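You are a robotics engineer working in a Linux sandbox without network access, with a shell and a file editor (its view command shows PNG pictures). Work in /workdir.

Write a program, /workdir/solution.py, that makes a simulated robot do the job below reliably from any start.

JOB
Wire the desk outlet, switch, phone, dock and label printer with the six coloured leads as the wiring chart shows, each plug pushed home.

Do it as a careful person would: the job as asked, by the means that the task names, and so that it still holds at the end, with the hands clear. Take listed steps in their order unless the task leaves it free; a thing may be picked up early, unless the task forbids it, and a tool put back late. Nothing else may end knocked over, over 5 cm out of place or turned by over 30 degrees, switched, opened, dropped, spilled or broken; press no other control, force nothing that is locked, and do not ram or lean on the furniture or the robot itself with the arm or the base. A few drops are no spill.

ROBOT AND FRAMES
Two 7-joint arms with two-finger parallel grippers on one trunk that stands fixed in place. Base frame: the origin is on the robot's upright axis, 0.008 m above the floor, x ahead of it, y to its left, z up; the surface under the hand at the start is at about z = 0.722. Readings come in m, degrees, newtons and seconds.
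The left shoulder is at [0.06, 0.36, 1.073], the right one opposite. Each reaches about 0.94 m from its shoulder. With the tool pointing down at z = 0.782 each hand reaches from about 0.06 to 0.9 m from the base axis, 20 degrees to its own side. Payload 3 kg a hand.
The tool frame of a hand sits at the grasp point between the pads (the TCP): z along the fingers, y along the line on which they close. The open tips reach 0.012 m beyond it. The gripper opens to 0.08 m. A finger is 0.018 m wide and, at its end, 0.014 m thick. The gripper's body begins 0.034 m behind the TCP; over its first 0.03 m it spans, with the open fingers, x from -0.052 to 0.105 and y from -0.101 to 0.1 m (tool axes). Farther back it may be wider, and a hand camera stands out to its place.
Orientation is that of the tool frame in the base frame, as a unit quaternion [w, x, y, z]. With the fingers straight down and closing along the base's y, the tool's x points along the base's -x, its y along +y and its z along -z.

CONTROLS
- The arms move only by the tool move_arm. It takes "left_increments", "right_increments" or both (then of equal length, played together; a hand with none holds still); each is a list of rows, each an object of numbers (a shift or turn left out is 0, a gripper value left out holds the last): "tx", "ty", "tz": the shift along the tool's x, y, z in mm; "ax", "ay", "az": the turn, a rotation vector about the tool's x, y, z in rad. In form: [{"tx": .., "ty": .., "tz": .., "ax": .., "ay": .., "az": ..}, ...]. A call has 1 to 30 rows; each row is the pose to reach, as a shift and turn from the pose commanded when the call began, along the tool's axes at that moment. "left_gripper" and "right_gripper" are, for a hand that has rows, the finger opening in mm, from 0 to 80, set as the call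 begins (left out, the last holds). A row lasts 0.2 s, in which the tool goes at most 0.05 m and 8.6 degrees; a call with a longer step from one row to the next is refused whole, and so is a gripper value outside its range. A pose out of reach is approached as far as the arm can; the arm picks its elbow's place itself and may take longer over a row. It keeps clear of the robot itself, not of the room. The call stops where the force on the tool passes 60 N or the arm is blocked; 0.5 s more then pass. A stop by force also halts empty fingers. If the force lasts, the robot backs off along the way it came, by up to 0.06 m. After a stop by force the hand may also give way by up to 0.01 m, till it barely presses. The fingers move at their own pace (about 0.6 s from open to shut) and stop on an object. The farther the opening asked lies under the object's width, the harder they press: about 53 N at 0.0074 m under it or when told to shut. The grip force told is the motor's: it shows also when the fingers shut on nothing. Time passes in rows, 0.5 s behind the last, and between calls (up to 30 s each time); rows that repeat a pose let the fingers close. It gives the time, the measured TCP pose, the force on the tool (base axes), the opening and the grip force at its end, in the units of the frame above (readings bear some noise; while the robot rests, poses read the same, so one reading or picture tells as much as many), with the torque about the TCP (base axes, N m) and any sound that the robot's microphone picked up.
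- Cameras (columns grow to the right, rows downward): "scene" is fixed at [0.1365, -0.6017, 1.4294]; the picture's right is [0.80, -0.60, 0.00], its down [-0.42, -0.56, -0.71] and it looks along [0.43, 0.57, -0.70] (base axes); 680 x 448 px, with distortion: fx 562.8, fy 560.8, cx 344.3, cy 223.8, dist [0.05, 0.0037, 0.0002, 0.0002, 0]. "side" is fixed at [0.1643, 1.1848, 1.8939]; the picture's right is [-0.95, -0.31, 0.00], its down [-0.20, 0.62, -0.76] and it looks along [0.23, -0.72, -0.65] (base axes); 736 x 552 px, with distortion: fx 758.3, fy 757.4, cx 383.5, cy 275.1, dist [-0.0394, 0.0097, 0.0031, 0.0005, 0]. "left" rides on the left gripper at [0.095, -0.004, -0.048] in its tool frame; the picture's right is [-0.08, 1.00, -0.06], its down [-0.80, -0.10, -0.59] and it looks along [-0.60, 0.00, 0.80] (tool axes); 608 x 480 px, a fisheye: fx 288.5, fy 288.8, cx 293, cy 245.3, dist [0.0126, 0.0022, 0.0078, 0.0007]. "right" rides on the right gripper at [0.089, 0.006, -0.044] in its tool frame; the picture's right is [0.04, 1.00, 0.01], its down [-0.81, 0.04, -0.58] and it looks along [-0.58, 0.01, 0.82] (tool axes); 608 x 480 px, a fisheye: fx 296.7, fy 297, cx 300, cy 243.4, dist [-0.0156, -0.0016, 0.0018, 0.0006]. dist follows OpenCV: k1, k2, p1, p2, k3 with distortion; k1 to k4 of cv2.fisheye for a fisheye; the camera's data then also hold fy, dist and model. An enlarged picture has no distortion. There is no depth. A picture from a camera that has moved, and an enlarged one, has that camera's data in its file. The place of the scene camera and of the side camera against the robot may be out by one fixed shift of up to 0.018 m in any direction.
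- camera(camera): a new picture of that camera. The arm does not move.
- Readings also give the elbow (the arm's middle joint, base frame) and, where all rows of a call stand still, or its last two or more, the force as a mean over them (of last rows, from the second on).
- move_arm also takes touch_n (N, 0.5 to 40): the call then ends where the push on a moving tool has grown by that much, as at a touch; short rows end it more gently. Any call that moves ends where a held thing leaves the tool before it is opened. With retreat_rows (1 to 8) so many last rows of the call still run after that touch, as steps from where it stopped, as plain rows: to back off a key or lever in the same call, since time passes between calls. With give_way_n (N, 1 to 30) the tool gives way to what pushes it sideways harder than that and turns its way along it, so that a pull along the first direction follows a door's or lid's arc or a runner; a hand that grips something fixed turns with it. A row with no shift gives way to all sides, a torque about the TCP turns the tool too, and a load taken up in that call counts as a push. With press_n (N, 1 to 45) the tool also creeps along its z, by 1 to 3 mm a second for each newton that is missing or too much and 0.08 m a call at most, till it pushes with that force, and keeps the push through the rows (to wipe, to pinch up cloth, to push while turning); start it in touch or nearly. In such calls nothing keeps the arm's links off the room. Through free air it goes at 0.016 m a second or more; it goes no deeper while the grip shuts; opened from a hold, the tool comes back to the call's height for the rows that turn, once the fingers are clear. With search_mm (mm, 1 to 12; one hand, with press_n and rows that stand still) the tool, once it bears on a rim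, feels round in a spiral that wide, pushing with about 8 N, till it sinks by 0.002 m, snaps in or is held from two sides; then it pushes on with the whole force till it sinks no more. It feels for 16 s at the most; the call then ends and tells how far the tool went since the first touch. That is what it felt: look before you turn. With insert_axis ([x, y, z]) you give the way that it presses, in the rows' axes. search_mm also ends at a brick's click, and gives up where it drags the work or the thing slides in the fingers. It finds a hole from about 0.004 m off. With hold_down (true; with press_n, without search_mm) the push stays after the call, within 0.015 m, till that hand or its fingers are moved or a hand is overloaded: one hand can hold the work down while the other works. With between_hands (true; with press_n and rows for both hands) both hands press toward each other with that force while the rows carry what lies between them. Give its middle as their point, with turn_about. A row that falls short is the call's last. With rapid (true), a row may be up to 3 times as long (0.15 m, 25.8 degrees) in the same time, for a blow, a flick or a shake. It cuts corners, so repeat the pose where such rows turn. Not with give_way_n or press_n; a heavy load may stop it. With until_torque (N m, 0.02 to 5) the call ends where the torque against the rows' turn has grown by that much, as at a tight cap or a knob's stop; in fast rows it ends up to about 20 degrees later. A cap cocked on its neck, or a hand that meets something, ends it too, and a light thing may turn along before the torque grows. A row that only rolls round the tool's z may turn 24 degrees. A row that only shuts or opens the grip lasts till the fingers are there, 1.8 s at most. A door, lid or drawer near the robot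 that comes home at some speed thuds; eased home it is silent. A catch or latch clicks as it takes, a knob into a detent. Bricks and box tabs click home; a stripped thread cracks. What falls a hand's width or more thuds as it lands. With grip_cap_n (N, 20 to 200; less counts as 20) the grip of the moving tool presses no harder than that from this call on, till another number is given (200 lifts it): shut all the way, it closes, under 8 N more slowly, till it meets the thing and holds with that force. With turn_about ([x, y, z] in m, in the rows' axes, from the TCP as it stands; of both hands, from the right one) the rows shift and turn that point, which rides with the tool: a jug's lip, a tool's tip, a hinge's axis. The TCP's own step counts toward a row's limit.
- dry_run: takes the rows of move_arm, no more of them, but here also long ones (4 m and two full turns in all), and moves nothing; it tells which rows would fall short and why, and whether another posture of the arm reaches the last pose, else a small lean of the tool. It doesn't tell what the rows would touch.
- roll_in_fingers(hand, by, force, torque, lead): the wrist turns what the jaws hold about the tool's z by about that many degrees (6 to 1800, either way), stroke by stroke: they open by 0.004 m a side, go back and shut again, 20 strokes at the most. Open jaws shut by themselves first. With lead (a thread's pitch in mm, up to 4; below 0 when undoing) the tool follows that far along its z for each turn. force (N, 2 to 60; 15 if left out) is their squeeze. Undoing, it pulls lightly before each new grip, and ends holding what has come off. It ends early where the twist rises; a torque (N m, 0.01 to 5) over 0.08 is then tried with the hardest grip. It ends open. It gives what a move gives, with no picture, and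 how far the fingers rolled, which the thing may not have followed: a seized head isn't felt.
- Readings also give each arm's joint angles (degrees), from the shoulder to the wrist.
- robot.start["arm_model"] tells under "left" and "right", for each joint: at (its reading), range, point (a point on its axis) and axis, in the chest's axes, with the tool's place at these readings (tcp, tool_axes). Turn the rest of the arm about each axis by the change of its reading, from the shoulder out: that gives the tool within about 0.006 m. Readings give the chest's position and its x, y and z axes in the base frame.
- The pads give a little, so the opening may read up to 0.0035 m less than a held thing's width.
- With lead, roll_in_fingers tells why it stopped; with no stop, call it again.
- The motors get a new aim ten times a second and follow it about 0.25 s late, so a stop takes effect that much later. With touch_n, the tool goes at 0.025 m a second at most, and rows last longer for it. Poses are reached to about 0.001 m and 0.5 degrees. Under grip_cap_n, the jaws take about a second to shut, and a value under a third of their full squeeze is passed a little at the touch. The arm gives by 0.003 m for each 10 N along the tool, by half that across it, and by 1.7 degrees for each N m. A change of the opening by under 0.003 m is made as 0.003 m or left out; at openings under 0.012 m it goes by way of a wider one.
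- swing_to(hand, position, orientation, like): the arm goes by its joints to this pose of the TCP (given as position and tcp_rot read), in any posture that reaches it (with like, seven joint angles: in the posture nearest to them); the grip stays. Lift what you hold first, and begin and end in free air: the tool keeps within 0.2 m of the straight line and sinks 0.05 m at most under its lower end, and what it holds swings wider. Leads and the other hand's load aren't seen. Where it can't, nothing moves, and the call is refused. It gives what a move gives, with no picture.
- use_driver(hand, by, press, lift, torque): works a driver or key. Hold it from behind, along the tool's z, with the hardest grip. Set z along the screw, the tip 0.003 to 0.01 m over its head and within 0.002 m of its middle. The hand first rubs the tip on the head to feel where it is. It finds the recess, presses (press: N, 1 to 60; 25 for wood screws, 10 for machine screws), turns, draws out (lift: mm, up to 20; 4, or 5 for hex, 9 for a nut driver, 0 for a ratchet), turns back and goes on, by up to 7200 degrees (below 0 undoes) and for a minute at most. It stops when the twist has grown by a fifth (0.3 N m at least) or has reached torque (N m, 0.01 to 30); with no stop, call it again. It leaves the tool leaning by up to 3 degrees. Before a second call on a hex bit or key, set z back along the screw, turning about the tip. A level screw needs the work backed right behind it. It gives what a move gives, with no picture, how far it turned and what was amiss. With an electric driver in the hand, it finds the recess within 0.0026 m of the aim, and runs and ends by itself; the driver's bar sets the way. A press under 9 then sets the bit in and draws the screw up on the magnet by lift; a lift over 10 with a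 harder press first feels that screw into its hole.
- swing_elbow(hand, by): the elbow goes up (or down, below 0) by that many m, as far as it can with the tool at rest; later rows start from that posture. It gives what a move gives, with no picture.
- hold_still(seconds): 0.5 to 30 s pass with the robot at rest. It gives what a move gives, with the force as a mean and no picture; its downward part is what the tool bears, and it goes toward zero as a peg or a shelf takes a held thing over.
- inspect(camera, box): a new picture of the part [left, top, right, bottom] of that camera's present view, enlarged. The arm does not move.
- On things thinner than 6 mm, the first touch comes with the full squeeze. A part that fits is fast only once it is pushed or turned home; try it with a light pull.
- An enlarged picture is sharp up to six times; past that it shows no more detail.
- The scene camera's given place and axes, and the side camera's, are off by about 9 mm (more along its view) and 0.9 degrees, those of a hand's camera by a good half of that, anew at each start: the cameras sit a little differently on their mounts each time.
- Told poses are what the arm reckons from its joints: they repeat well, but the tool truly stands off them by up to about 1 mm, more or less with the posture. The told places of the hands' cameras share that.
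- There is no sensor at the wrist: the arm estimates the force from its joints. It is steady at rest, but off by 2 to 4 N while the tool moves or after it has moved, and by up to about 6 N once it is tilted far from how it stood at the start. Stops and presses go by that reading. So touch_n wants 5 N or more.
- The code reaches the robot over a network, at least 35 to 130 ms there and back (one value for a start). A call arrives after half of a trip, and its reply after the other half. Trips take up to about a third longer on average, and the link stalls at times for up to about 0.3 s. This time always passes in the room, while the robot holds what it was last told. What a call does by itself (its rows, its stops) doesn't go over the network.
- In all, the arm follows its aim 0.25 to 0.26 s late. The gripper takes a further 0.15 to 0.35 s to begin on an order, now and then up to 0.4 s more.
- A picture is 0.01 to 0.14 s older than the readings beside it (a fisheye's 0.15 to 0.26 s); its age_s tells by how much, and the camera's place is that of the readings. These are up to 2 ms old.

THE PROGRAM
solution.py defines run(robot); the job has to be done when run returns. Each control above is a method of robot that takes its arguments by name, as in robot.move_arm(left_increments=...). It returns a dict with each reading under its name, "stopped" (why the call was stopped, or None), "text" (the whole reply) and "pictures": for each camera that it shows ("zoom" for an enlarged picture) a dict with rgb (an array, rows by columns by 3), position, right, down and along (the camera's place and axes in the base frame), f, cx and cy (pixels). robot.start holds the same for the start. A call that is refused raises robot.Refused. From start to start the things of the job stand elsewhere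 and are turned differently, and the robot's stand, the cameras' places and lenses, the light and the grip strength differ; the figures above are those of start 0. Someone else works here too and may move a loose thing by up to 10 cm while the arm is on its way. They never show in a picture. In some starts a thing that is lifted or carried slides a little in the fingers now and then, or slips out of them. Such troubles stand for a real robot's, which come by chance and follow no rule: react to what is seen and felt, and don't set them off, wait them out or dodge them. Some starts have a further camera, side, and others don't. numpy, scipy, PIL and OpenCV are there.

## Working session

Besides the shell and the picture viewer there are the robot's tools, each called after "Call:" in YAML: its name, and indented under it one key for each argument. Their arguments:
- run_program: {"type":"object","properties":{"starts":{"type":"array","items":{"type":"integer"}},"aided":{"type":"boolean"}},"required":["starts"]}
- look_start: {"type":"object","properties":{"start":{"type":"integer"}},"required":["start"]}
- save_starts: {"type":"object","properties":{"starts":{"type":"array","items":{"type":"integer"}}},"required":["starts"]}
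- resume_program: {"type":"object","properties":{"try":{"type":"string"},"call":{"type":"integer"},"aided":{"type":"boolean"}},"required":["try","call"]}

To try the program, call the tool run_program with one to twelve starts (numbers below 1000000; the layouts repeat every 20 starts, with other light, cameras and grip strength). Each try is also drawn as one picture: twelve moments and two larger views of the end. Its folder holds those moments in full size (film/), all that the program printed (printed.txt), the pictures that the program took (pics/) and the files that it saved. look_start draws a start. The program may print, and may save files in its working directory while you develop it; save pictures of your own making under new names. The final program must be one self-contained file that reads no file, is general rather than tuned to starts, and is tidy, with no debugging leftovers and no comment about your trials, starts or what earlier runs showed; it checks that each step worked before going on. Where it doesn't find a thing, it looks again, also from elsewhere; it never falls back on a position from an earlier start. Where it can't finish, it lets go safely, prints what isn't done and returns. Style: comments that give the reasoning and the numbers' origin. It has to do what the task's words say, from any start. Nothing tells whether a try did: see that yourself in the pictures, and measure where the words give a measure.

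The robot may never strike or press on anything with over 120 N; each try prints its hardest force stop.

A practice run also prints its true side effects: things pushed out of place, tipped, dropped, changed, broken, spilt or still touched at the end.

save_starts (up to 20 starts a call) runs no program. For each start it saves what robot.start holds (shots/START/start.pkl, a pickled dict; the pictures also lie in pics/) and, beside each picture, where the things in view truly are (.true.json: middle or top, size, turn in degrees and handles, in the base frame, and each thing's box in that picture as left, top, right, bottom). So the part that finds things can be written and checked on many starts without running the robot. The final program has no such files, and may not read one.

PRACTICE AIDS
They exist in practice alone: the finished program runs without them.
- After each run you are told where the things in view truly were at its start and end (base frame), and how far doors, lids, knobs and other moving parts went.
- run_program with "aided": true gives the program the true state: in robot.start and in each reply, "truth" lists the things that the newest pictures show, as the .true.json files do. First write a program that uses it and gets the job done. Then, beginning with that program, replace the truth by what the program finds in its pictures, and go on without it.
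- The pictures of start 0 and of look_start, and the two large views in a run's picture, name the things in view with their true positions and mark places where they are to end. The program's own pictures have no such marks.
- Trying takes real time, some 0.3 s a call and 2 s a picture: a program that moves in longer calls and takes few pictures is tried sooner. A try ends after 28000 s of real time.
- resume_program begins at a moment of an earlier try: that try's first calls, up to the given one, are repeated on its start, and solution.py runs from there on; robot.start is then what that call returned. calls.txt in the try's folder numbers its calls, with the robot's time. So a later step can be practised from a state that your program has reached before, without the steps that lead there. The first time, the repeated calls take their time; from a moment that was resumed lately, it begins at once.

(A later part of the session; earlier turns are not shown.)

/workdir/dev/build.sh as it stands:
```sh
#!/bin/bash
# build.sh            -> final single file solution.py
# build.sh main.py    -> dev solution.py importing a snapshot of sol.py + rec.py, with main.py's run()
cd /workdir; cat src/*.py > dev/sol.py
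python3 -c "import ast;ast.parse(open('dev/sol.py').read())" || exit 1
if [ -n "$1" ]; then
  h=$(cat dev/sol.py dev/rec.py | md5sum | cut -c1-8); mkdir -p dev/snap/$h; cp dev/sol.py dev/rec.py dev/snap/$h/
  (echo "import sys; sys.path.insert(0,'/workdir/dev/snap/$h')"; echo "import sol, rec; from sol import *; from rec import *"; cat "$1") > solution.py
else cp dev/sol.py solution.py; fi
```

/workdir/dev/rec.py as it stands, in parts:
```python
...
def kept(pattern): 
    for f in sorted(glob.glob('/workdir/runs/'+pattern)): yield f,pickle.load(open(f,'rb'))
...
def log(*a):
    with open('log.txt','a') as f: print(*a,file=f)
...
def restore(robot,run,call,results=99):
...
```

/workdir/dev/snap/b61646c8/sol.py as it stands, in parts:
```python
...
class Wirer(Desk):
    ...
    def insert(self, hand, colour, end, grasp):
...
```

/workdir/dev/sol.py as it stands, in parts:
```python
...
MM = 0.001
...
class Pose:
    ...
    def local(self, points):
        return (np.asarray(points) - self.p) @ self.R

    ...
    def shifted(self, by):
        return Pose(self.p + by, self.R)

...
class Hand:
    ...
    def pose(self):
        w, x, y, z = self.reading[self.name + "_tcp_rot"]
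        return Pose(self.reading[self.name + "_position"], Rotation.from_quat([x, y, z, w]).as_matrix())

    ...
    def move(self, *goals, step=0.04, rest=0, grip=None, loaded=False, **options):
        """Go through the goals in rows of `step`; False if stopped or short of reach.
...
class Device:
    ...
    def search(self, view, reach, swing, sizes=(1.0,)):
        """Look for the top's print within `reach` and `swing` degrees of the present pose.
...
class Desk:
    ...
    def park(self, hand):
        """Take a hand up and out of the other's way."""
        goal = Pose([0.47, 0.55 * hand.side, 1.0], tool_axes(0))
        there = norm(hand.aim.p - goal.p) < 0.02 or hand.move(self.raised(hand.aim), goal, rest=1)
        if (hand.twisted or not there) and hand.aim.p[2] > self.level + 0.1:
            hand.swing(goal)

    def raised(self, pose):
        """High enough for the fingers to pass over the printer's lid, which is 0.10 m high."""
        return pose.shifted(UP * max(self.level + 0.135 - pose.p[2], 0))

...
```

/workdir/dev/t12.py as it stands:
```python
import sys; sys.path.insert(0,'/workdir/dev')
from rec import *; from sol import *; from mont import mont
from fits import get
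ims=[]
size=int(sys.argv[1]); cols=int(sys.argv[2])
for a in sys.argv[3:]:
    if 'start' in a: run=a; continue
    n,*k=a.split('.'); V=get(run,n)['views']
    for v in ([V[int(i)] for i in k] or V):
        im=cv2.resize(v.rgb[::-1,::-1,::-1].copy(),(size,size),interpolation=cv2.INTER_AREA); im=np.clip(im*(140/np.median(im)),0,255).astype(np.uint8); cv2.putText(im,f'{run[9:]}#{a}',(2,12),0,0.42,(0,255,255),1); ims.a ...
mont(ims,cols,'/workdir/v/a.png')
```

```bash
cd /workdir && sed -i "s/'SLIP|S20|S44|STOP'/'R42|STOP|40:'/" dev/sum.py; python3 dev/sum.py -f 021_start{43,44,45,47,49,50,51,52} 2>&1 | cut -c1-200 | tail -120
```

```text
== 021_start43
432 blu SWIT2 #69 [-26,-262,7][35,1,-0]cov c3.3l30 X
443 red PHON2 #72 [-69,-528,7][-58,0,1]c2.6l22 X
453 blu SWIT2 #74 [-26,-262,7][35,1,-0]cov c3.2l30 TOUCH8.1 X
473 blu PHON0 #79 [-38,-288,8][22,1,0]cov c3.0l30 X
566 blu SWIT2 #96 [-25,-264,8][34,0,-1]NO GRASP #98 PINCH14 [15.5 9.8] TOUCH6.2 X
592 blu PHON0 #102 X
610 blu SWIT2 #104 [-24,-269,8][30,1,0]cov NO GRASP #106 PINCH30 [1.9 0.1] GRIP2.60/5.00 X
== 021_start44
229 gre DOCK1 #30 [-92,-103,5][15,-0,-4]c0.0l8 h0.59#33 10:-9.6 28:-4.8 R25:-3.8 40:0.4* 22:0.4* =>-0.0(0.87) 
274 gre PHON1 #38 [-52,-73,5][66,0,-0]NO GRASP X
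285 gre PHON1 #41 [-52,-73,5][66,0,1]NO GRASP PINCH17 [1.2 0.0] GRIP2.30/5.00 CARRYSTOP X
313 gre PHON1 #46 [-101,-195,6][52,3,-9]c0.0l8 h0.58#49 10:-10.2 S20:-6.0 28:-5.3 R25:-3.8 40:0.9* 22:0.9* =>-0.4(0.82) 
401 bla SWIT0 #61 [-130,133,6][-44,-0,-4]cov c4.4l8 X
451 whi PRIN0 #72 [-113,-313,5][-42,-0,-5]cov c6.1l15 X
462 bla SWIT0 #74 [-129,133,5][-44,-0,11]cov c4.7l8 PINCH16 [0.1 0.0] X
487 bla OUTL1 #78 [-77,154,5][9,1,5]c9.6l8 X
532 bla OUTL1 #87 [-66,158,5][23,0,-9]cov c9.7l8 #89 PINCH4 [14.5 9.7] CARRYSTOP X
== 021_start45
321 bla SWIT0 #46 [-119,151,6][16,-0,-0]cov c5.6l8 X
408 gre PHON1 #64 [-99,-27,10][94,15,-18]c0.0l8 h0.54#67 10:-9.6 28:-1.4* 22:-1.1* =>-1.6(0.83) X
450 gre PHON1 #72 [-13,-184,29][0,0,0]c0.0l8 10:-1.1 28:-1.0 R25:-0.1 40:-0.1 R42:0.3 22:0.2 =>-0.1(0.80) 
531 red DOCK0 #86 [-225,-421,6][-94,1,6]c0.0l8 h0.63#89 10:-11.8 S20:-2.1 22:-2.0* =>-1.6(0.87) X
569 red DOCK0 #94 [-15,-293,29][0,0,0]c0.0l8 10:-1.6 28:-1.6 R25:-0.3 40:-0.2 R42:-0.1 22:-0.1 =>-0.4(0.81) 
610 bla SWIT0 #100 [-118,152,5][16,-0,-0]cov c5.5l15 PINCH13 [1.4 0.0] GRIP1.60/5.00 CARRYSTOP X
676 bla OUTL1 #111 [-159,186,5][81,-0,-4]c0.0l-0 h0.55#114 10:-7.6 S20:-5.8 28:-0.7* 22:-0.7* =>-1.3(0.74) X
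716 bla OUTL1 #119 [-14,132,29][0,0,0]c0.0l8 10:-1.3 28:-1.3 R25:-0.8 40:-0.7 R42:-0.6 22:-0.6 =>-0.8(0.74) 
== 021_start47
461 whi DOCK2 #75 [-56,-290,4][38,1,-0]cov c9.8l8 X
468 gre DOCK1 #77 [-130,-173,4][2,-0,-1]c2.5l8 X
474 whi DOCK2 #79 [-56,-290,4][38,0,-0]cov c9.8l8 PINCH16 [0.6 0.0] GRIP1.40/5.00 X
535 gre PHON1 #91 [-156,-104,4][33,-0,-4]c7.0l22 X
== 021_start49
347 whi PRIN0 #52 X
367 gre DOCK1 #55 [-90,-119,5][11,0,-1]c1.2l8 TOUCH6.5 X
432 whi PRIN0 #68 [-102,-318,5][-57,1,4]c5.1l22 #70 PINCH17 [6.6 3.6] TOUCH2.7 GRIP2.50/5.00 CARRYSTOP X
562 whi DOCK2 #88 [-115,-182,7][62,9,-3]c8.5l15 X
569 whi DOCK2 #90 [-115,-182,7][62,10,-3]c8.2l15 PINCH13 [0.6 0.0] GRIP2.90/5.00 CARRYSTOP X
593 whi DOCK2 #94 [-186,-306,5][58,2,-1]cov c9.9l15 X
601 whi DOCK2 #96 [-186,-306,5][58,2,-2]cov c9.8l15 PINCH14 [0.8 0.0] GRIP2.90/5.00 CARRYSTOP X
663 red DOCK0 #108 [-16,-292,29][0,0,0]c0.0l8 TOUCH16.5 X
688 red DOCK0 #113 [-15,-293,29][0,0,0]c0.0l8 TOUCH14.9 X
738 gre DOCK1 #122 [-90,-119,5][11,-0,0]cov c4.9l22 PINCH12 [0.2 0.0] GRIP2.70/5.00 X
804 gre PHON1 X
870 red DOCK0 #146 [-15,-293,29][-0,0,0]c0.0l8 10:-1.8 28:-0.0 R25:0.8 40:1.4 R42:5.2 22:5.3 =>-0.4(0.83) 
== 021_start50
256 blu SWIT2 #32 [-39,-103,6][-53,1,0]NO GRASP X
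350 whi PRIN0 #51 [-159,-340,5][52,0,0]cov c6.8l22 X
477 gre PHON1 #76 [-94,12,13][85,4,1]c0.0l8 GRIP14.10/11.43 X
584 whi PRIN0 #96 [-159,-340,5][52,0,-1]cov c6.6l22 PINCH17 [0.2 0.1] X
== 021_start51
== 021_start52
193 bla SWIT0 #23 [-47,128,5][31,-0,0]cov c9.0l15 X
280 bla SWIT0 #39 X
294 whi PRIN0 #42 [-97,-344,4][8,0,2]c0.0l22 h0.55#45 10:-6.5 S20:-2.0 22:-1.9* =>-1.6(0.89) X
335 whi PRIN0 #50 [-9,-458,28][0,0,0]c0.0l15 10:-1.4 28:-0.7 R25:0.1 40:6.0 R42:7.3 22:7.4 =>-0.4(0.87) 
494 blu SWIT2 #78 [-72,-156,6][18,0,-1]c3.3l8 X
500 bla SWIT0 #80 [-18,131,5][36,0,-5]cov NO GRASP PINCH15 [1.4 0.0] GRIP1.80/5.00 CARRYSTOP X
563 yel SWIT1 #92 [-20,0,28][0,0,0]cov c0.0l8 10:-5.5 28:-2.6 R25:0.9 40:4.3 R42:5.2 22:5.2 =>-0.3(0.91) 
603 gre PHON1 #99 [-99,-85,5][65,0,0]c0.0l8 h0.63#102 10:-10.2 S20:-6.6 28:-4.9 R25:-2.7 40:5.6* 22:5.6* =>-0.3(0.81) 
649 blu SWIT2 #106 [-72,-156,6][17,1,-1]c3.3l8 TOUCH7.1 X
669 blu PHON0 #111 [-72,-179,5][32,1,-0]c3.0l8 X
679 blu SWIT2 #113 [-72,-156,6][18,0,-1]c3.3l8 PINCH13 [0.5 0.0] GRIP1.40/5.00 X
```

```bash
cd /workdir && cat > dev/stops.py <<'E'
import re,sys,glob
for f in sorted(glob.glob(f'/workdir/runs/{sys.argv[1]}/moves.txt')):
    L=open(f).read().splitlines(); lo,hi=(map(int,sys.argv[2:4]) if len(sys.argv)>2 else (0,-1))
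    for l in L:
        if (len(sys.argv)<3 and ('its limit' in l or 'blocked' in l or 'out of reach' in l)) or lo<=int(l.split()[0])<=hi:
            B=re.findall(r'\[[^\[\]]*\]',l); m=re.search(r'limit at \d+|out of reach|blocked|as was asked|left the|sank',l)
            print(f[23:25],re.sub(r"[':]|(?<=\.\d)\d+",'',l[:l.index('}')+1]),B[0],B[1],l.split(B[1])[1].split()[0],m[0] if m else '')
E
python3 dev/stops.py '021_*'; python3 dev/stops.py 021_start52 506 526; grep -E "^(49[0-9]|5[0-6][0-9])\|" runs/021_start52/log.txt | cut -c1-170
```

```text
44 257 right 21 {touch_n 40} [0.6373, -0.2217, 0.7594] [-5.9, -2.5, 2.3] 0.0105 limit at 61
45 471 left 18 {touch_n 40} [0.5998, 0.1166, 0.7617] [-5.1, 2.1, 3.3] 0.0109 limit at 64
45 474 left 12 {touch_n 22} [0.6003, 0.1164, 0.7612] [-7.5, 2.7, 2.5] 0.0109 limit at 62
45 591 left 18 {touch_n 40} [0.6171, 0.0093, 0.7604] [-4.9, 5.0, 1.6] 0.015 limit at 61
45 594 left 12 {touch_n 22} [0.6174, 0.0093, 0.7602] [-5.6, 2.4, 1.6] 0.015 limit at 62
45 738 left 18 {touch_n 40} [0.5395, 0.4285, 0.7616] [-5.3, 0.3, 2.2] 0.0118 limit at 63
45 741 left 13 {touch_n 22} [0.5397, 0.4286, 0.7614] [-6.6, -1.2, 5.3] 0.0118 limit at 65
49 538 right 5 {} [0.5901, -0.2575, 0.7929] [-0.1, 0.3, -0.9] 0.026 out of reach
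49 539 right 12 {} [0.5897, -0.2585, 0.7986] [-1.0, 2.7, -0.6] 0.026 out of reach
49 540 right 2 {} [0.5891, -0.2589, 0.8034] [-1.0, 0.5, -0.7] 0.026 out of reach
49 541 right 8 {right_gripper 80.0} [0.5884, -0.2588, 0.8046] [-0.1, -0.2, 1.1] 0.0798 out of reach
49 543 right 12 {} [0.5876, -0.2598, 0.8103] [-1.7, 0.4, -0.3] 0.0798 out of reach
49 544 right 2 {} [0.5876, -0.2605, 0.8168] [-1.4, 1.8, -1.4] 0.0798 out of reach
49 545 right 8 {right_gripper 80.0} [0.5871, -0.2609, 0.8177] [-1.4, 1.3, -1.5] 0.0798 out of reach
49 547 right 11 {} [0.5857, -0.2607, 0.8279] [0.6, 0.2, -1.5] 0.0798 out of reach
49 892 left 17 {touch_n 40} [0.595, -0.0653, 0.7571] [-2.3, 3.5, 1.5] 0.0153 limit at 61
49 895 left 7 {touch_n 22} [0.599, -0.0653, 0.7555] [-3.7, 5.2, 3.4] 0.0153 limit at 61
52 517 left 2 {} [0.5495, 0.1494, 0.8516] [11.6, -1.7, -7.2] 0.0105 limit at 61
52 518 left 8 {left_gripper 80.0} [0.578, 0.1684, 0.8815] [14.7, -8.3, -10.8] 0.0206 limit at 95
52 520 left 13 {} [0.574, 0.1946, 0.8822] [13.7, -15.2, -14.9] 0.0192 limit at 90
52 524 left 12 {} [0.5762, 0.2219, 0.8859] [0.9, -2.6, -2.9] 0.0206 limit at 97
52 588 left 7 {touch_n 22} [0.6891, 0.0901, 0.7667] [-4.6, 1.0, 4.9] 0.014 limit at 60
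52 507 left 4 {left_gripper 14.0} [0.6174, 0.1789, 0.8696] [1.4, -0.3, 0.2] 0.0136 
52 508 left 20 {touch_n 10} [0.6167, 0.1785, 0.787] [0.0, -0.2, -1.0] 0.0136 
52 509 left 12 {touch_n 9} [0.6174, 0.1781, 0.7474] [-0.3, 0.9, 0.0] 0.0136 
52 510 left 3 {left_gripper 0.0} [0.6174, 0.1781, 0.7475] [-0.2, 0.7, 0.1] 0.0018 
52 511 left 8 {touch_n 10} [0.5888, 0.1693, 0.753] [0.9, 1.4, 0.4] 0.0018 
52 512 left 22 {touch_n 12} [0.5341, 0.1522, 0.7944] [4.3, -1.2, -0.8] 0.0018 
52 513 left 22 {touch_n 12} [0.5302, 0.146, 0.7964] [7.2, 0.6, -2.2] 0.0018 as was asked
52 514 left 11 {touch_n 8} [0.5298, 0.1459, 0.7564] [6.8, -0.4, 1.1] 0.0018 
52 515 left 3 {left_gripper 11.7} [0.5317, 0.1457, 0.7578] [3.4, 0.3, 0.1] 0.0105 
52 516 left 5 {} [0.5307, 0.147, 0.8001] [11.0, -0.6, -2.2] 0.0105 
52 517 left 2 {} [0.5495, 0.1494, 0.8516] [11.6, -1.7, -7.2] 0.0105 limit at 61
52 518 left 8 {left_gripper 80.0} [0.578, 0.1684, 0.8815] [14.7, -8.3, -10.8] 0.0206 limit at 95
52 520 left 13 {} [0.574, 0.1946, 0.8822] [13.7, -15.2, -14.9] 0.0192 limit at 90
52 522 right 17 {right_gripper 80.0} [0.6128, -0.0554, 1.0075] [0.5, -1.3, 1.0] 0.0801 
52 524 left 12 {} [0.5762, 0.2219, 0.8859] [0.9, -2.6, -2.9] 0.0206 limit at 97
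52 526 right 12 {right_gripper 80.0} [0.6241, -0.3353, 1.0088] [0.6, -1.3, 0.0] 0.0801 
494|1112s scan #77 blu0.78[-74,-158,7] blu0.77[-73,-179,7] gre0.74[-101,-86,7] gre0.48[-184,-272,7] gre0.48[-104,-313,7] bla0.61[-19,131,7] bla0.52[-288,276,7] bla0.50[-3
494|1112s CHOSE blue ('SWITCH', 2) 3.04 
500|1121s study #78 blu0.74[-71,-178,6] blu0.72[-72,-157,6]
500|1121s plan blue ('SWITCH', 2) left [-72.3 -156.6 6.1] False #79 ypr[18.0 0.6 -1.5] cost 7.1 crowd 3.3 lean 8 grip[-3.0 -0.3 13.0] open 27 stance[18.0 0.6 -1.5]
500|1121s RESULT blue ('SWITCH', 2) False 
500|1121s CHOSE black ('SWITCH', 0) 5.64 
506|1132s study #80 bla0.55[-19,131,5]
506|1133s plan black ('SWITCH', 0) left [-18.9 131.1 5.4] True #81 ypr[36.7 0.1 -5.4] NO GRASP
506|1133s pinch 15 [1.4 0.0] #82
510|1142s gripped 1.80 5.00 [-0.2 0.7 0.1] 
513|1157s carried False [7.2 0.6 -2.2] 1.80 stopped in row 4 (left hand): the force on the tool changed by as much as was asked; the commanded pose now lies on the row's 
516|1170s RESULT black ('SWITCH', 0) False 
527|1197s scan #83 blu0.78[-73,-158,7] blu0.75[-72,-179,7] gre0.77[-100,-86,7] gre0.50[-104,-312,7] gre0.46[-182,-271,6] bla0.74[-83,78,7] bla0.55[-165,308,7] bla0.54[-15
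527|1197s CHOSE black ('SWITCH', 0) 1.25 
534|1208s study #84 bla0.74[-82,78,6]
534|1209s plan black ('SWITCH', 0) left [-81.8 78.4 5.5] False #85 ypr[2.1 0.1 1.1] cost 1.3 crowd 0.2 lean 8 grip[1.0 0.2 8.7] open 21 stance[2.1 0.1 1.1]
537|1214s hover 0.74 [1.2 0.5 -0.7] #86
539|1220s gripped 10.90 12.08 [2.2 -2.4 -0.4] 
541|1234s carried True [1.2 -0.1 -0.4] 10.90 None 
542|1235s fits 0.56 [-0.1 -0.2 -0.1 -0.6 0.5 -0.3] 0.62 [-1.4 -0.2 0.3 -0.8 1.7 -0.1] 
542|1235s held 0.56 #87
542|1235s mouth [0.0 0.3 0.1] 
546|1249s push 10 False [-0.3 -0.3 -0.2] [0.0 -0.3 -0.0] [0.4 1.6 -0.5] 1 
548|1251s push 22 False [-0.3 -0.2 -0.1] [0.0 0.1 0.1] [0.5 1.8 -0.6] 1 
549|1252s pushed #88
556|1258s measure SWITCH left [0.3 -0.1 -0.4] 0.39 1 0.91 [-7.4 2.2 0.9] 2 0.21 [-7.0 0.1 -0.2] 0 0.68 [-0.1 -0.1 -0.2] #89
556|1258s RESULT black ('SWITCH', 0) True 
563|1268s scan #90 blu0.77[-74,-158,7] blu0.75[-73,-179,7] blu0.45[-212,-257,6] gre0.74[-101,-86,7] gre0.50[-103,-312,7]
563|1268s CHOSE yellow ('SWITCH', 1) -5 
568|1275s measure SWITCH left [0.1 0.2 0.1] 0.39 1 0.92 [-7.4 2.2 1.0] 2 0.22 [-7.0 0.2 -0.2] 0 0.68 [-0.1 -0.2 -0.1] #91
```

```bash
cd /workdir && sed -n '/^5[0-3][0-9] /p' runs/021_start49/moves.txt | sed -E 's/\{[^}]*\}//' | awk '{print}' | grep -o -E "^[0-9]+ [a-z]+|\[[-0-9., ]{35,}\]|  \[0[^]]*\]" | paste - - - | tail -28; ls runs/021_start52/pics | sed -n '1,3p'; grep -n -E "^(50[0-9]|51[0-9]|52[0-7]) " runs/021_start52/calls.txt | tr '\n' ';'; ls runs/021_start52/pics | grep -E "^5[0-2]" | grep png | tr '\n' ' '; python3 dev/t12.py 400 3 021_start52 80 83 2>&1 | tail -3
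```

```text
501 right	  [0.5925, -0.1212, 0.8718]	[6.4, 22.1, 17.3, 123.8, -11.9, 30.5, 4.3]
503 right	  [0.5235, -0.2006, 0.9912]	[1.4, 2.0, 16.6, 126.6, 3.0, 63.0, 13.5]
505 right	  [0.4697, -0.5503, 0.9999]	[-17.1, -11.1, -7.8, 142.4, -1.8, 48.4, -23.6]
506 left	  [0.5053, 0.0761, 0.993]	[17.4, 7.1, 13.4, 120.2, 5.6, 62.6, 30.7]
508 left	  [0.4922, 0.3556, 0.9925]	[2.0, -7.4, -1.7, 137.5, 0.7, 61.6, 2.8]
510 left	  [0.4689, 0.5499, 1.0004]	[-8.9, -11.6, -16.0, 142.4, -4.1, 48.7, -21.9]
511 right	  [0.5956, -0.2497, 0.8717]	[3.9, 16.7, 7.7, 131.1, -10.3, 28.4, 42.1]
513 right	  [0.6003, -0.2708, 0.8723]	[-9.8, 17.4, 18.3, 131.3, -8.0, 27.5, -13.6]
515 right	  [0.4069, -0.2251, 0.8754]	[4.8, -6.8, 17.7, 162.3, -6.7, 22.7, 75.8]
517 right	  [0.4952, -0.2512, 0.8914]	[3.4, 6.2, 10.0, 138.7, 1.4, 46.9, 9.6]
519 right	  [0.4173, -0.2824, 0.8754]	[6.2, -7.9, 7.1, 164.7, 11.4, 19.6, -50.1]
521 right	  [0.4204, -0.2441, 0.8558]	[-65.3, -15.6, 89.1, 168.9, -11.6, -4.3, 55.8]
522 right	  [0.4203, -0.2428, 0.7727]	[-108.4, -31.1, 133.0, 163.5, -17.0, -21.0, 66.4]
524 right	  [0.4341, -0.2479, 0.7358]	[-116.2, -39.9, 139.7, 158.3, -18.4, -25.9, 69.2]
525 right	  [0.4341, -0.2479, 0.7358]	[-116.2, -39.9, 139.7, 158.3, -18.4, -25.9, 69.2]
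526 right	  [0.4854, -0.2498, 0.7805]	[-123.1, -30.4, 137.4, 154.0, -28.9, -18.2, 60.2]
527 right	  [0.5721, -0.2574, 0.7626]	[-146.0, -36.0, 151.6, 137.2, -42.3, -15.9, 53.5]
528 right	  [0.5717, -0.2569, 0.7487]	[-145.2, -38.9, 151.1, 136.4, -41.1, -17.7, 53.7]
530 right	  [0.5853, -0.2566, 0.7599]	[-153.4, -36.0, 157.8, 134.2, -45.0, -13.7, 53.8]
531 right	  [0.5891, -0.2563, 0.7597]	[-154.4, -36.1, 158.7, 133.5, -45.3, -13.2, 53.8]
532 right	  [0.5915, -0.2556, 0.76]	[-155.4, -36.1, 159.6, 132.9, -45.7, -12.8, 53.4]
533 right	  [0.6036, -0.2557, 0.7602]	[-159.4, -36.3, 163.3, 130.7, -46.4, -10.3, 52.7]
534 right	  [0.6036, -0.2557, 0.7602]	[-159.4, -36.3, 163.3, 130.7, -46.4, -10.4, 52.7]
535 right	  [0.6035, -0.2554, 0.7602]	[-160.1, -36.6, 162.6, 128.1, -59.8, -9.5, 65.6]
537 right	  [0.6044, -0.2559, 0.76]	[-159.9, -36.9, 162.1, 128.0, -59.8, -10.3, 65.7]
538 right	  [0.5901, -0.2575, 0.7929]	[-159.8, -29.6, 163.4, 135.3, -48.5, -8.6, 53.3]
539 right	  [0.5897, -0.2585, 0.7986]	[-160.8, -28.5, 164.3, 135.8, -48.6, -7.9, 53.0]
000_left.json
000_left.png
000_right.json
500:500 1029.6 s inspect;501:501 1036.4 s move_arm;502:502 1036.4 s inspect;503:503 1039.4 s move_arm;504:504 1039.4 s inspect;505:505 1042.4 s move_arm;506:506 1042.5 s inspect;507:507 1049.5 s move_arm;508:508 1054.0 s move_arm;509:509 1057.0 s move_arm;510:510 1058.5 s move_arm;511:511 1060.7 s move_arm;512:512 1065.7 s move_arm;513:513 1067.0 s move_arm;514:514 1069.8 s move_arm;515:515 1072.0 s move_arm;516:516 1073.5 s move_arm;517:517 1075.7 s move_arm;518:518 1077.8 s move_arm;519:519 1077.9 s inspect;520:520 1079.1 s move_arm;521:521 1080.2 s swing_to;522:522 1084.2 s move_arm;523:523 1084.3 s inspect;524:524 1086.1 s move_arm;525:525 1088.9 s swing_to;526:526 1091.9 s move_arm;527:527 1091.9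 s inspect;500_zoom.png 502_zoom.png 504_zoom.png 506_zoom.png 509_zoom.png 512_zoom.png 514_zoom.png 516_zoom.png 520_zoom.png 526_zoom.png 
```

View /workdir/v/a.png

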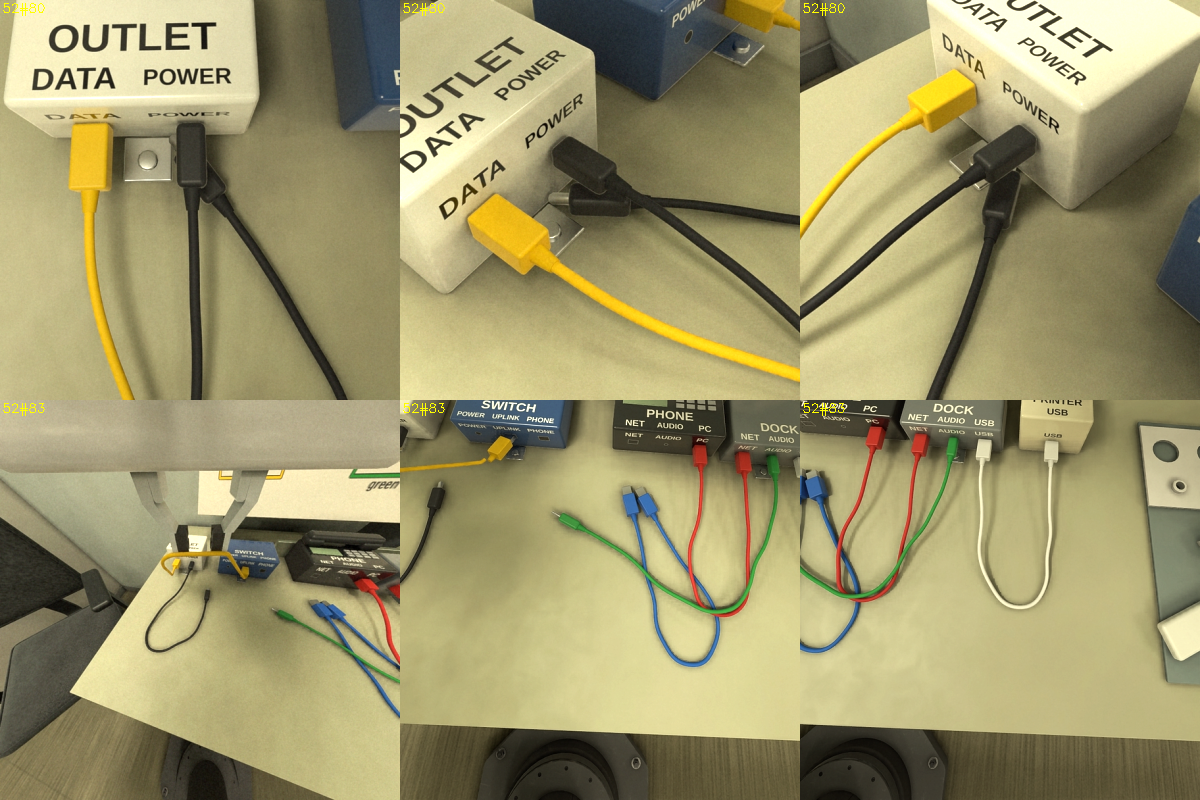

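```bash
cd /workdir && python3 - <<'E' 2>&1 | tail
import sys; sys.path.insert(0,'dev')
from rec import *; from fits import get
v=get('021_start52','83')['views'][0]
im=v.rgb[::-1,::-1,::-1][90:330,190:430]
a=cv2.resize(im,(600,600),interpolation=cv2.INTER_CUBIC)
cv2.imwrite('v/a.png',a)
E
```

```text
(no output)
```

View /workdir/v/a.png

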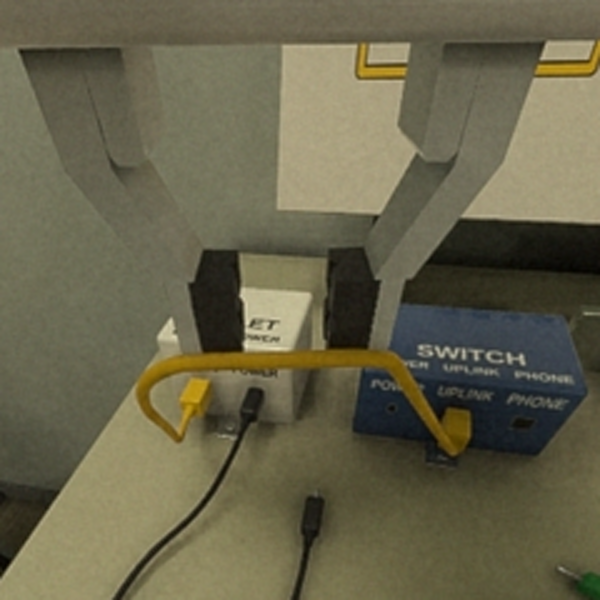

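```bash
cd /workdir && python3 - <<'E' 2>&1 | tail -40
import glob,re,sys
sys.path.insert(0,'dev')
from rec import *
for r in sorted(glob.glob('runs/017_*')+glob.glob('runs/021_*')):
    if '17_start24' in r: continue
    M={int(l.split()[0]):l for l in open(r+'/moves.txt')}
    try: w=next(kept(r[5:]+'/keep/*_scan*'))[1]['desk']
    except StopIteration: continue
    for l in open(r+'/log.txt'):
        if 'carried False' in l:
            n=int(l.split('|')[0]); out=[]
            for k in (n,n+3,n+4):
                if k in M:
                    B=re.findall(r'\[[^\[\]]*\]',M[k]); out+=[np.rint(w.row.local(eval(B[0]))*1000).astype(int).tolist(),np.rint(eval(B[1])).astype(int).tolist()]
            print(r[5:],n,*out)
E
```

```text
017_start21 593 [-219, -47, 14] [-3, 1, 3] [-219, -47, 64] [0, 1, -2] [-219, -47, 135] [-2, 1, -1]
017_start23 627 [-250, -440, 13] [-1, 0, 5] [-250, -441, 64] [0, 0, 0] [-250, -440, 134] [-1, -2, -1]
017_start33 552 [-160, -210, 16] [0, -2, 4] [-160, -211, 64] [-1, -1, 2] [-159, -210, 134] [-1, -1, 0]
017_start35 534 [-26, -335, 36] [-1, -1, 0] [-44, -336, 77] [0, 0, 0] [-43, -336, 134] [1, -2, 1]
021_start44 302 [-177, -197, 16] [-1, 0, 3] [-176, -197, 65] [-1, -2, -1] [-177, -197, 134] [-1, -1, 0]
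021_start44 554 [-214, 142, 16] [0, 1, 3] [-214, 141, 66] [0, 2, 0] [-214, 142, 135] [0, 2, 0]
021_start45 625 [-159, 58, 16] [0, 1, 3] [-159, 58, 65] [-1, 1, -1] [-159, 59, 135] [-1, 2, -1]
021_start49 458 [-250, -481, 16] [4, 1, 3] [-250, -481, 64] [0, -1, -1] [-250, -481, 135] [0, 0, -1]
021_start49 582 [-198, -304, 63] [7, 2, -2] [-197, -305, 67] [10, 2, 0] [-190, -307, 132] [34, 3, -17]
021_start49 616 [-231, -376, 12] [0, -2, 0] [-232, -376, 65] [0, 0, 1] [-232, -376, 136] [0, 0, 0]
021_start52 513 [-166, 64, 63] [7, 1, -2] [-166, 65, 66] [11, -1, -2] [-147, 66, 118] [12, -2, -7]
```

```bash
cd /workdir && cat > dev/m_probe.py <<'E'
def run(robot):
    w=restore(robot,'021_start49',538); h=w.right
    def st(t): print(t,h.pose.p,np.rint(h.reading['right_joint angles']),h.reading['right_elbow'],[l for l in h.reading['text'].splitlines() if not l.startswith(('left','right_','chest','time')) and 'allow' not in l])
    st('start'); aim=h.aim
    r=robot.dry_run(right_increments=[dict(tz=-60.0)]); print(r['text'][-600:])
    h.reading=robot.swing_elbow(hand='right',by=-0.03); st('elbow')
    print(h.move(w.raised(h.aim),step=5*MM,touch_n=8)); st('up')
    print(h.move(h.aim.shifted([0.1,0,0]),step=5*MM,touch_n=8)); st('fwd')
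    h.reading=robot.swing_elbow(hand='right',by=-0.03); st('elbow')
    print(h.move(h.aim.shifted([0.0,-0.15,0.02]))); st('side')
    w.park(h); st('park')
E
dev/build.sh dev/m_probe.py
```

```text
(no output)
```

Call:
resume_program:
  try: "021_start49"
  call: 538

```text
start 49: the program ran to its end; ended at 1128 s after 11 calls; force stops 0; side effects: none; picture: runs/022_start49/film.png
truly, at the start (base frame, m): yellow lead middle [0.366, 0.247, 0.724]; yellow plug middle [0.453, 0.256, 0.727], turned -120.0 degrees; yellow plug middle [0.492, 0.22, 0.727], turned -94.0 degrees; black lead middle [0.389, 0.368, 0.723]; black plug middle [0.507, 0.35, 0.726], turned -113.0 degrees; black plug middle [0.469, 0.3, 0.726], turned -103.0 degrees; blue lead middle [0.43, -0.012, 0.724]; blue plug middle [0.545, 0.033, 0.727], turned -81.0 degrees; blue plug middle [0.531, -0.027, 0.728], turned -76.0 degrees; green lead middle [0.394, 0.105, 0.723]; green plug middle [0.488, 0.131, 0.726], turned -101.0 degrees; green plug middle [0.514, 0.105, 0.726], turned -75.0 degrees; red lead middle [0.396, -0.213, 0.724]; red plug middle [0.471, -0.182, 0.727], turned -129.0 degrees; red plug middle [0.519, -0.203, 0.727], turned -72.0 degrees; white lead middle [0.426, -0.086, 0.724]
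truly, at the end (base frame, m): yellow lead middle [0.476, 0.31, 0.738]; yellow plug middle [0.574, 0.405, 0.75], turned -87.0 degrees; yellow plug middle [0.583, 0.229, 0.75], turned -87.0 degrees; black lead middle [0.47, 0.319, 0.735]; black plug middle [0.575, 0.362, 0.75], turned -87.0 degrees; black plug middle [0.579, 0.272, 0.75], turned -87.0 degrees; blue lead middle [0.506, 0.09, 0.739]; blue plug middle [0.585, 0.185, 0.75], turned -87.0 degrees; blue plug middle [0.59, 0.104, 0.75], turned -87.0 degrees; green lead middle [0.394, 0.105, 0.723]; green plug middle [0.49, 0.131, 0.726], turned -99.0 degrees; green plug middle [0.513, 0.105, 0.726], turned -76.0 degrees; red lead middle [0.488, -0.022, 0.735]; red plug middle [0.595, 0.014, 0.75], turned -88.0 degrees; red plug middle [0.598, -0.064, 0.75], turned -87.0 degrees; white lead middle [0.49, -0.142, 0.732]
start [ 0.5901 -0.2576  0.7931] [-160.  -30.  163.  135.  -48.   -9.   53.] [0.279, -0.3038, 1.3091] []
right hand would fall short: row 1 (row 1: joint 3 at its end (1 is at the shoulder); short by 0.04 m and 0.0 degrees; another posture of the arm reaches the last pose)
elbow [ 0.5901 -0.2576  0.7931] [-160.  -30.  163.  135.  -48.   -9.   53.] [0.279, -0.3038, 1.3091] ['right hand out of reach, approached as far as the arm can: row 1']
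False
up [ 0.5895 -0.2586  0.7983] [-161.  -28.  164.  136.  -49.   -8.   53.] [0.2761, -0.308, 1.313] ['right hand out of reach, approached as far as the arm can: row 2 (row 2: joint 3 at its end (1 is at the shoulder); short by 0.004 m and 0.0 degrees)']
False
fwd [ 0.5929 -0.2604  0.7986] [-160.  -29.  163.  135.  -48.   -8.   53.] [0.276, -0.306, 1.3122] ['right hand out of reach, approached as far as the arm can: row 2 (row 2: joint 3 at its end (1 is at the shoulder); short by 0.007 m and 0.0 degrees)']
elbow [ 0.5929 -0.2603  0.7986] [-160.  -29.  163.  135.  -48.   -8.   53.] [0.276, -0.306, 1.3122] ['right hand out of reach, approached as far as the arm can: row 1']
False
side [ 0.5917 -0.3064  0.8035] [-164.  -27.  164.  139.  -36.  -10.   37.] [0.273, -0.3222, 1.318] ['right hand out of reach, approached as far as the arm can: row 2 (row 2: joint 1, 3 at its end (1 is at the shoulder); short by 0.03 m and 1.0 degrees)']
park [ 0.4704 -0.5498  1.0003] [ -8. -11. -17. 142.  -4.  49. -22.] [0.0721, -0.386, 1.3981] []
```

```bash
cd /workdir && python3 dev/stops.py 021_start45 466 478; python3 dev/stops.py 021_start45 549 558;  python3 dev/stops.py 021_start52 350 362; grep -E "^(6[4-9][0-9]|70[0-9])\|" runs/021_start49/log.txt | grep -E "measure DOCK|touched|plan|hover" | cut -c1-200; grep "measure DOCK" runs/021_start49/log.txt | cut -c1-90
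```

```text
45 466 left 10 {touch_n 10} [0.5987, 0.1165, 0.7618] [-1.5, 0.3, 0.1] 0.0109 as was asked
45 467 left 1 {} [0.5987, 0.1165, 0.7618] [-1.1, 0.3, 0.1] 0.0109 
45 468 left 15 {touch_n 28} [0.5989, 0.1165, 0.7617] [-1.2, 0.9, 0.4] 0.0109 as was asked
45 469 left 22 {press_n 25} [0.5998, 0.1168, 0.7617] [-25.1, 1.4, 7.8] 0.0109 
45 470 left 1 {} [0.5998, 0.1168, 0.7617] [-25.2, 1.5, 7.8] 0.0109 
45 471 left 18 {touch_n 40} [0.5998, 0.1166, 0.7617] [-5.1, 2.1, 3.3] 0.0109 limit at 64
45 472 left 22 {press_n 42} [0.6003, 0.1166, 0.7612] [-43.3, 2.7, 13.1] 0.0109 
45 473 left 1 {} [0.6003, 0.1166, 0.7612] [-43.0, 2.7, 12.9] 0.0109 
45 474 left 12 {touch_n 22} [0.6003, 0.1164, 0.7612] [-7.5, 2.7, 2.5] 0.0109 limit at 62
45 476 left 3 {left_gripper 19.9} [0.6003, 0.1165, 0.7613] [-1.0, 1.0, -0.2] 0.0198 
45 477 left 5 {} [0.5967, 0.1145, 0.805] [0.9, 0.3, -2.1] 0.0198 
45 478 left 2 {} [0.5963, 0.1151, 0.8583] [0.7, 1.6, -1.6] 0.0198 
45 549 left 5 {touch_n 10} [0.6008, 0.0063, 0.761] [-1.4, 0.5, 0.4] 0.015 
45 550 left 5 {touch_n 10} [0.6035, 0.0068, 0.7604] [-0.9, 0.8, 0.6] 0.015 
45 551 left 22 {touch_n 10} [0.6066, 0.0073, 0.7607] [-1.2, 2.5, 1.3] 0.015 as was asked
45 552 left 3 {press_n 20, search_mm 4} [0.6164, 0.0099, 0.7619] [-1.4, 0.8, -1.7] 0.015 sank
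45 553 left 1 {} [0.6164, 0.0099, 0.7619] [-1.0, 0.3, -2.3] 0.015 
45 554 left 14 {touch_n 22} [0.6165, 0.0098, 0.762] [-1.4, 0.6, -2.3] 0.015 as was asked
45 556 left 3 {left_gripper 24.0} [0.6165, 0.0098, 0.762] [-0.6, 0.2, -2.0] 0.024 
45 557 left 5 {} [0.6132, 0.0086, 0.8071] [-0.9, 1.7, -0.3] 0.024 
45 558 left 2 {} [0.6139, 0.0092, 0.8582] [-0.6, 1.6, -0.2] 0.024 
52 350 right 12 {touch_n 9} [0.7063, -0.3685, 0.7719] [0.6, -0.2, 0.9] 0.029 
52 351 right 3 {right_gripper 0.0} [0.7062, -0.3686, 0.7719] [0.4, -0.5, 0.8] 0.0157 
52 352 right 10 {touch_n 10} [0.7063, -0.3685, 0.7719] [0.0, 0.0, 1.0] 0.0157 as was asked
52 353 right 1 {} [0.7063, -0.3685, 0.7719] [-0.2, 0.0, 0.9] 0.0157 
52 354 right 15 {touch_n 28} [0.7071, -0.3684, 0.7719] [-5.2, -1.6, 1.1] 0.0154 as was asked
52 355 right 22 {press_n 25} [0.708, -0.3682, 0.7701] [-25.1, -2.1, 3.6] 0.0157 
52 356 right 1 {} [0.708, -0.3682, 0.7701] [-25.2, -2.0, 3.7] 0.0157 
52 357 right 17 {touch_n 40} [0.7141, -0.3681, 0.7689] [-53.5, -2.8, 8.5] 0.0157 
52 358 right 22 {press_n 42} [0.7154, -0.3683, 0.7687] [-41.8, -1.4, 5.1] 0.0157 
52 359 right 1 {} [0.7154, -0.3683, 0.7687] [-41.6, -1.3, 5.0] 0.0157 
52 360 right 5 {touch_n 22} [0.7155, -0.3683, 0.7688] [-54.2, -2.9, 8.6] 0.0157 
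52 362 right 3 {right_gripper 24.7} [0.7154, -0.3683, 0.7689] [-0.8, -0.5, -0.4] 0.0245 
656|1433s measure DOCK right [-0.1 -334.3 0.1] 0.09 0 0.86 [-2.2 -0.9 0.1] 1 0.11 [-2.1 0.6 0.4] 2 0.89 [-0.4 -0.0 0.3] #105
668|1448s measure DOCK right [0.1 -334.3 0.1] 0.09 0 0.84 [-2.3 -0.9 0.1] 1 0.11 [-1.8 -0.1 0.0] 2 0.85 [-0.4 -0.1 0.4] #107
674|1458s plan red ('DOCK', 0) right [-16.0 -292.9 29.7] False #109 ypr[0.1 0.0 0.0] cost 0.1 crowd 0.0 lean 8 grip[-3.0 0.0 7.4] open 28 stance[0.1 0.0 -0.0]
677|1463s hover 0.67 [0.1 -0.8 -0.1] #110
678|1464s touched [-0.5 -0.3 16.5] [0.2 -1.9 0.1] 
693|1481s measure DOCK right [0.3 -334.4 -0.2] 0.08 0 0.86 [-2.3 -0.7 0.0] 1 0.10 [-1.6 -0.3 -0.3] 2 0.88 [-0.5 -0.2 0.3] #112
699|1491s plan red ('DOCK', 0) right [-15.8 -293.0 29.4] False #114 ypr[0.1 0.0 0.0] cost 0.1 crowd 0.0 lean 8 grip[-3.0 0.0 7.4] open 28 stance[0.1 0.0 0.0]
702|1497s hover 0.74 [0.1 -0.8 -0.1] #115
703|1498s touched [0.2 0.1 14.9] [0.1 -0.8 0.8] 
372|767s measure DOCK right [0.0 -334.3 -0.1] 0.10 0 0.11 [-2.0 -0.0 0.1] 1 0.10 [-1.2 0.2
502|1116s measure DOCK right [-0.1 -334.4 0.3] 0.09 0 0.81 [-0.0 0.2 -0.1] 1 0.10 [-1.3 0.
656|1433s measure DOCK right [-0.1 -334.3 0.1] 0.09 0 0.86 [-2.2 -0.9 0.1] 1 0.11 [-2.1 0.
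668|1448s measure DOCK right [0.1 -334.3 0.1] 0.09 0 0.84 [-2.3 -0.9 0.1] 1 0.11 [-1.8 -0.
693|1481s measure DOCK right [0.3 -334.4 -0.2] 0.08 0 0.86 [-2.3 -0.7 0.0] 1 0.10 [-1.6 -0
718|1517s measure DOCK right [0.2 -334.4 -0.0] 0.09 0 0.87 [-2.3 -0.8 0.1] 1 0.11 [-1.8 0.
797|1695s measure DOCK right [0.4 -334.4 -0.2] 0.05 0 0.86 [-2.3 -0.8 0.3] 1 0.83 [-0.2 0.
875|1857s measure DOCK left [0.4 -335.0 -0.3] -0.02 0 0.85 [-1.8 -0.5 -0.4] 1 0.81 [-0.1 0
903|1917s measure DOCK left [-0.0 -335.0 0.0] -0.03 0 0.83 [-0.4 -0.1 0.3] 1 0.82 [-0.4 0.
920|1939s measure DOCK right [0.4 -334.3 -0.2] 0.06 0 0.83 [-0.5 -0.0 0.5] 1 0.83 [-0.2 0.
```

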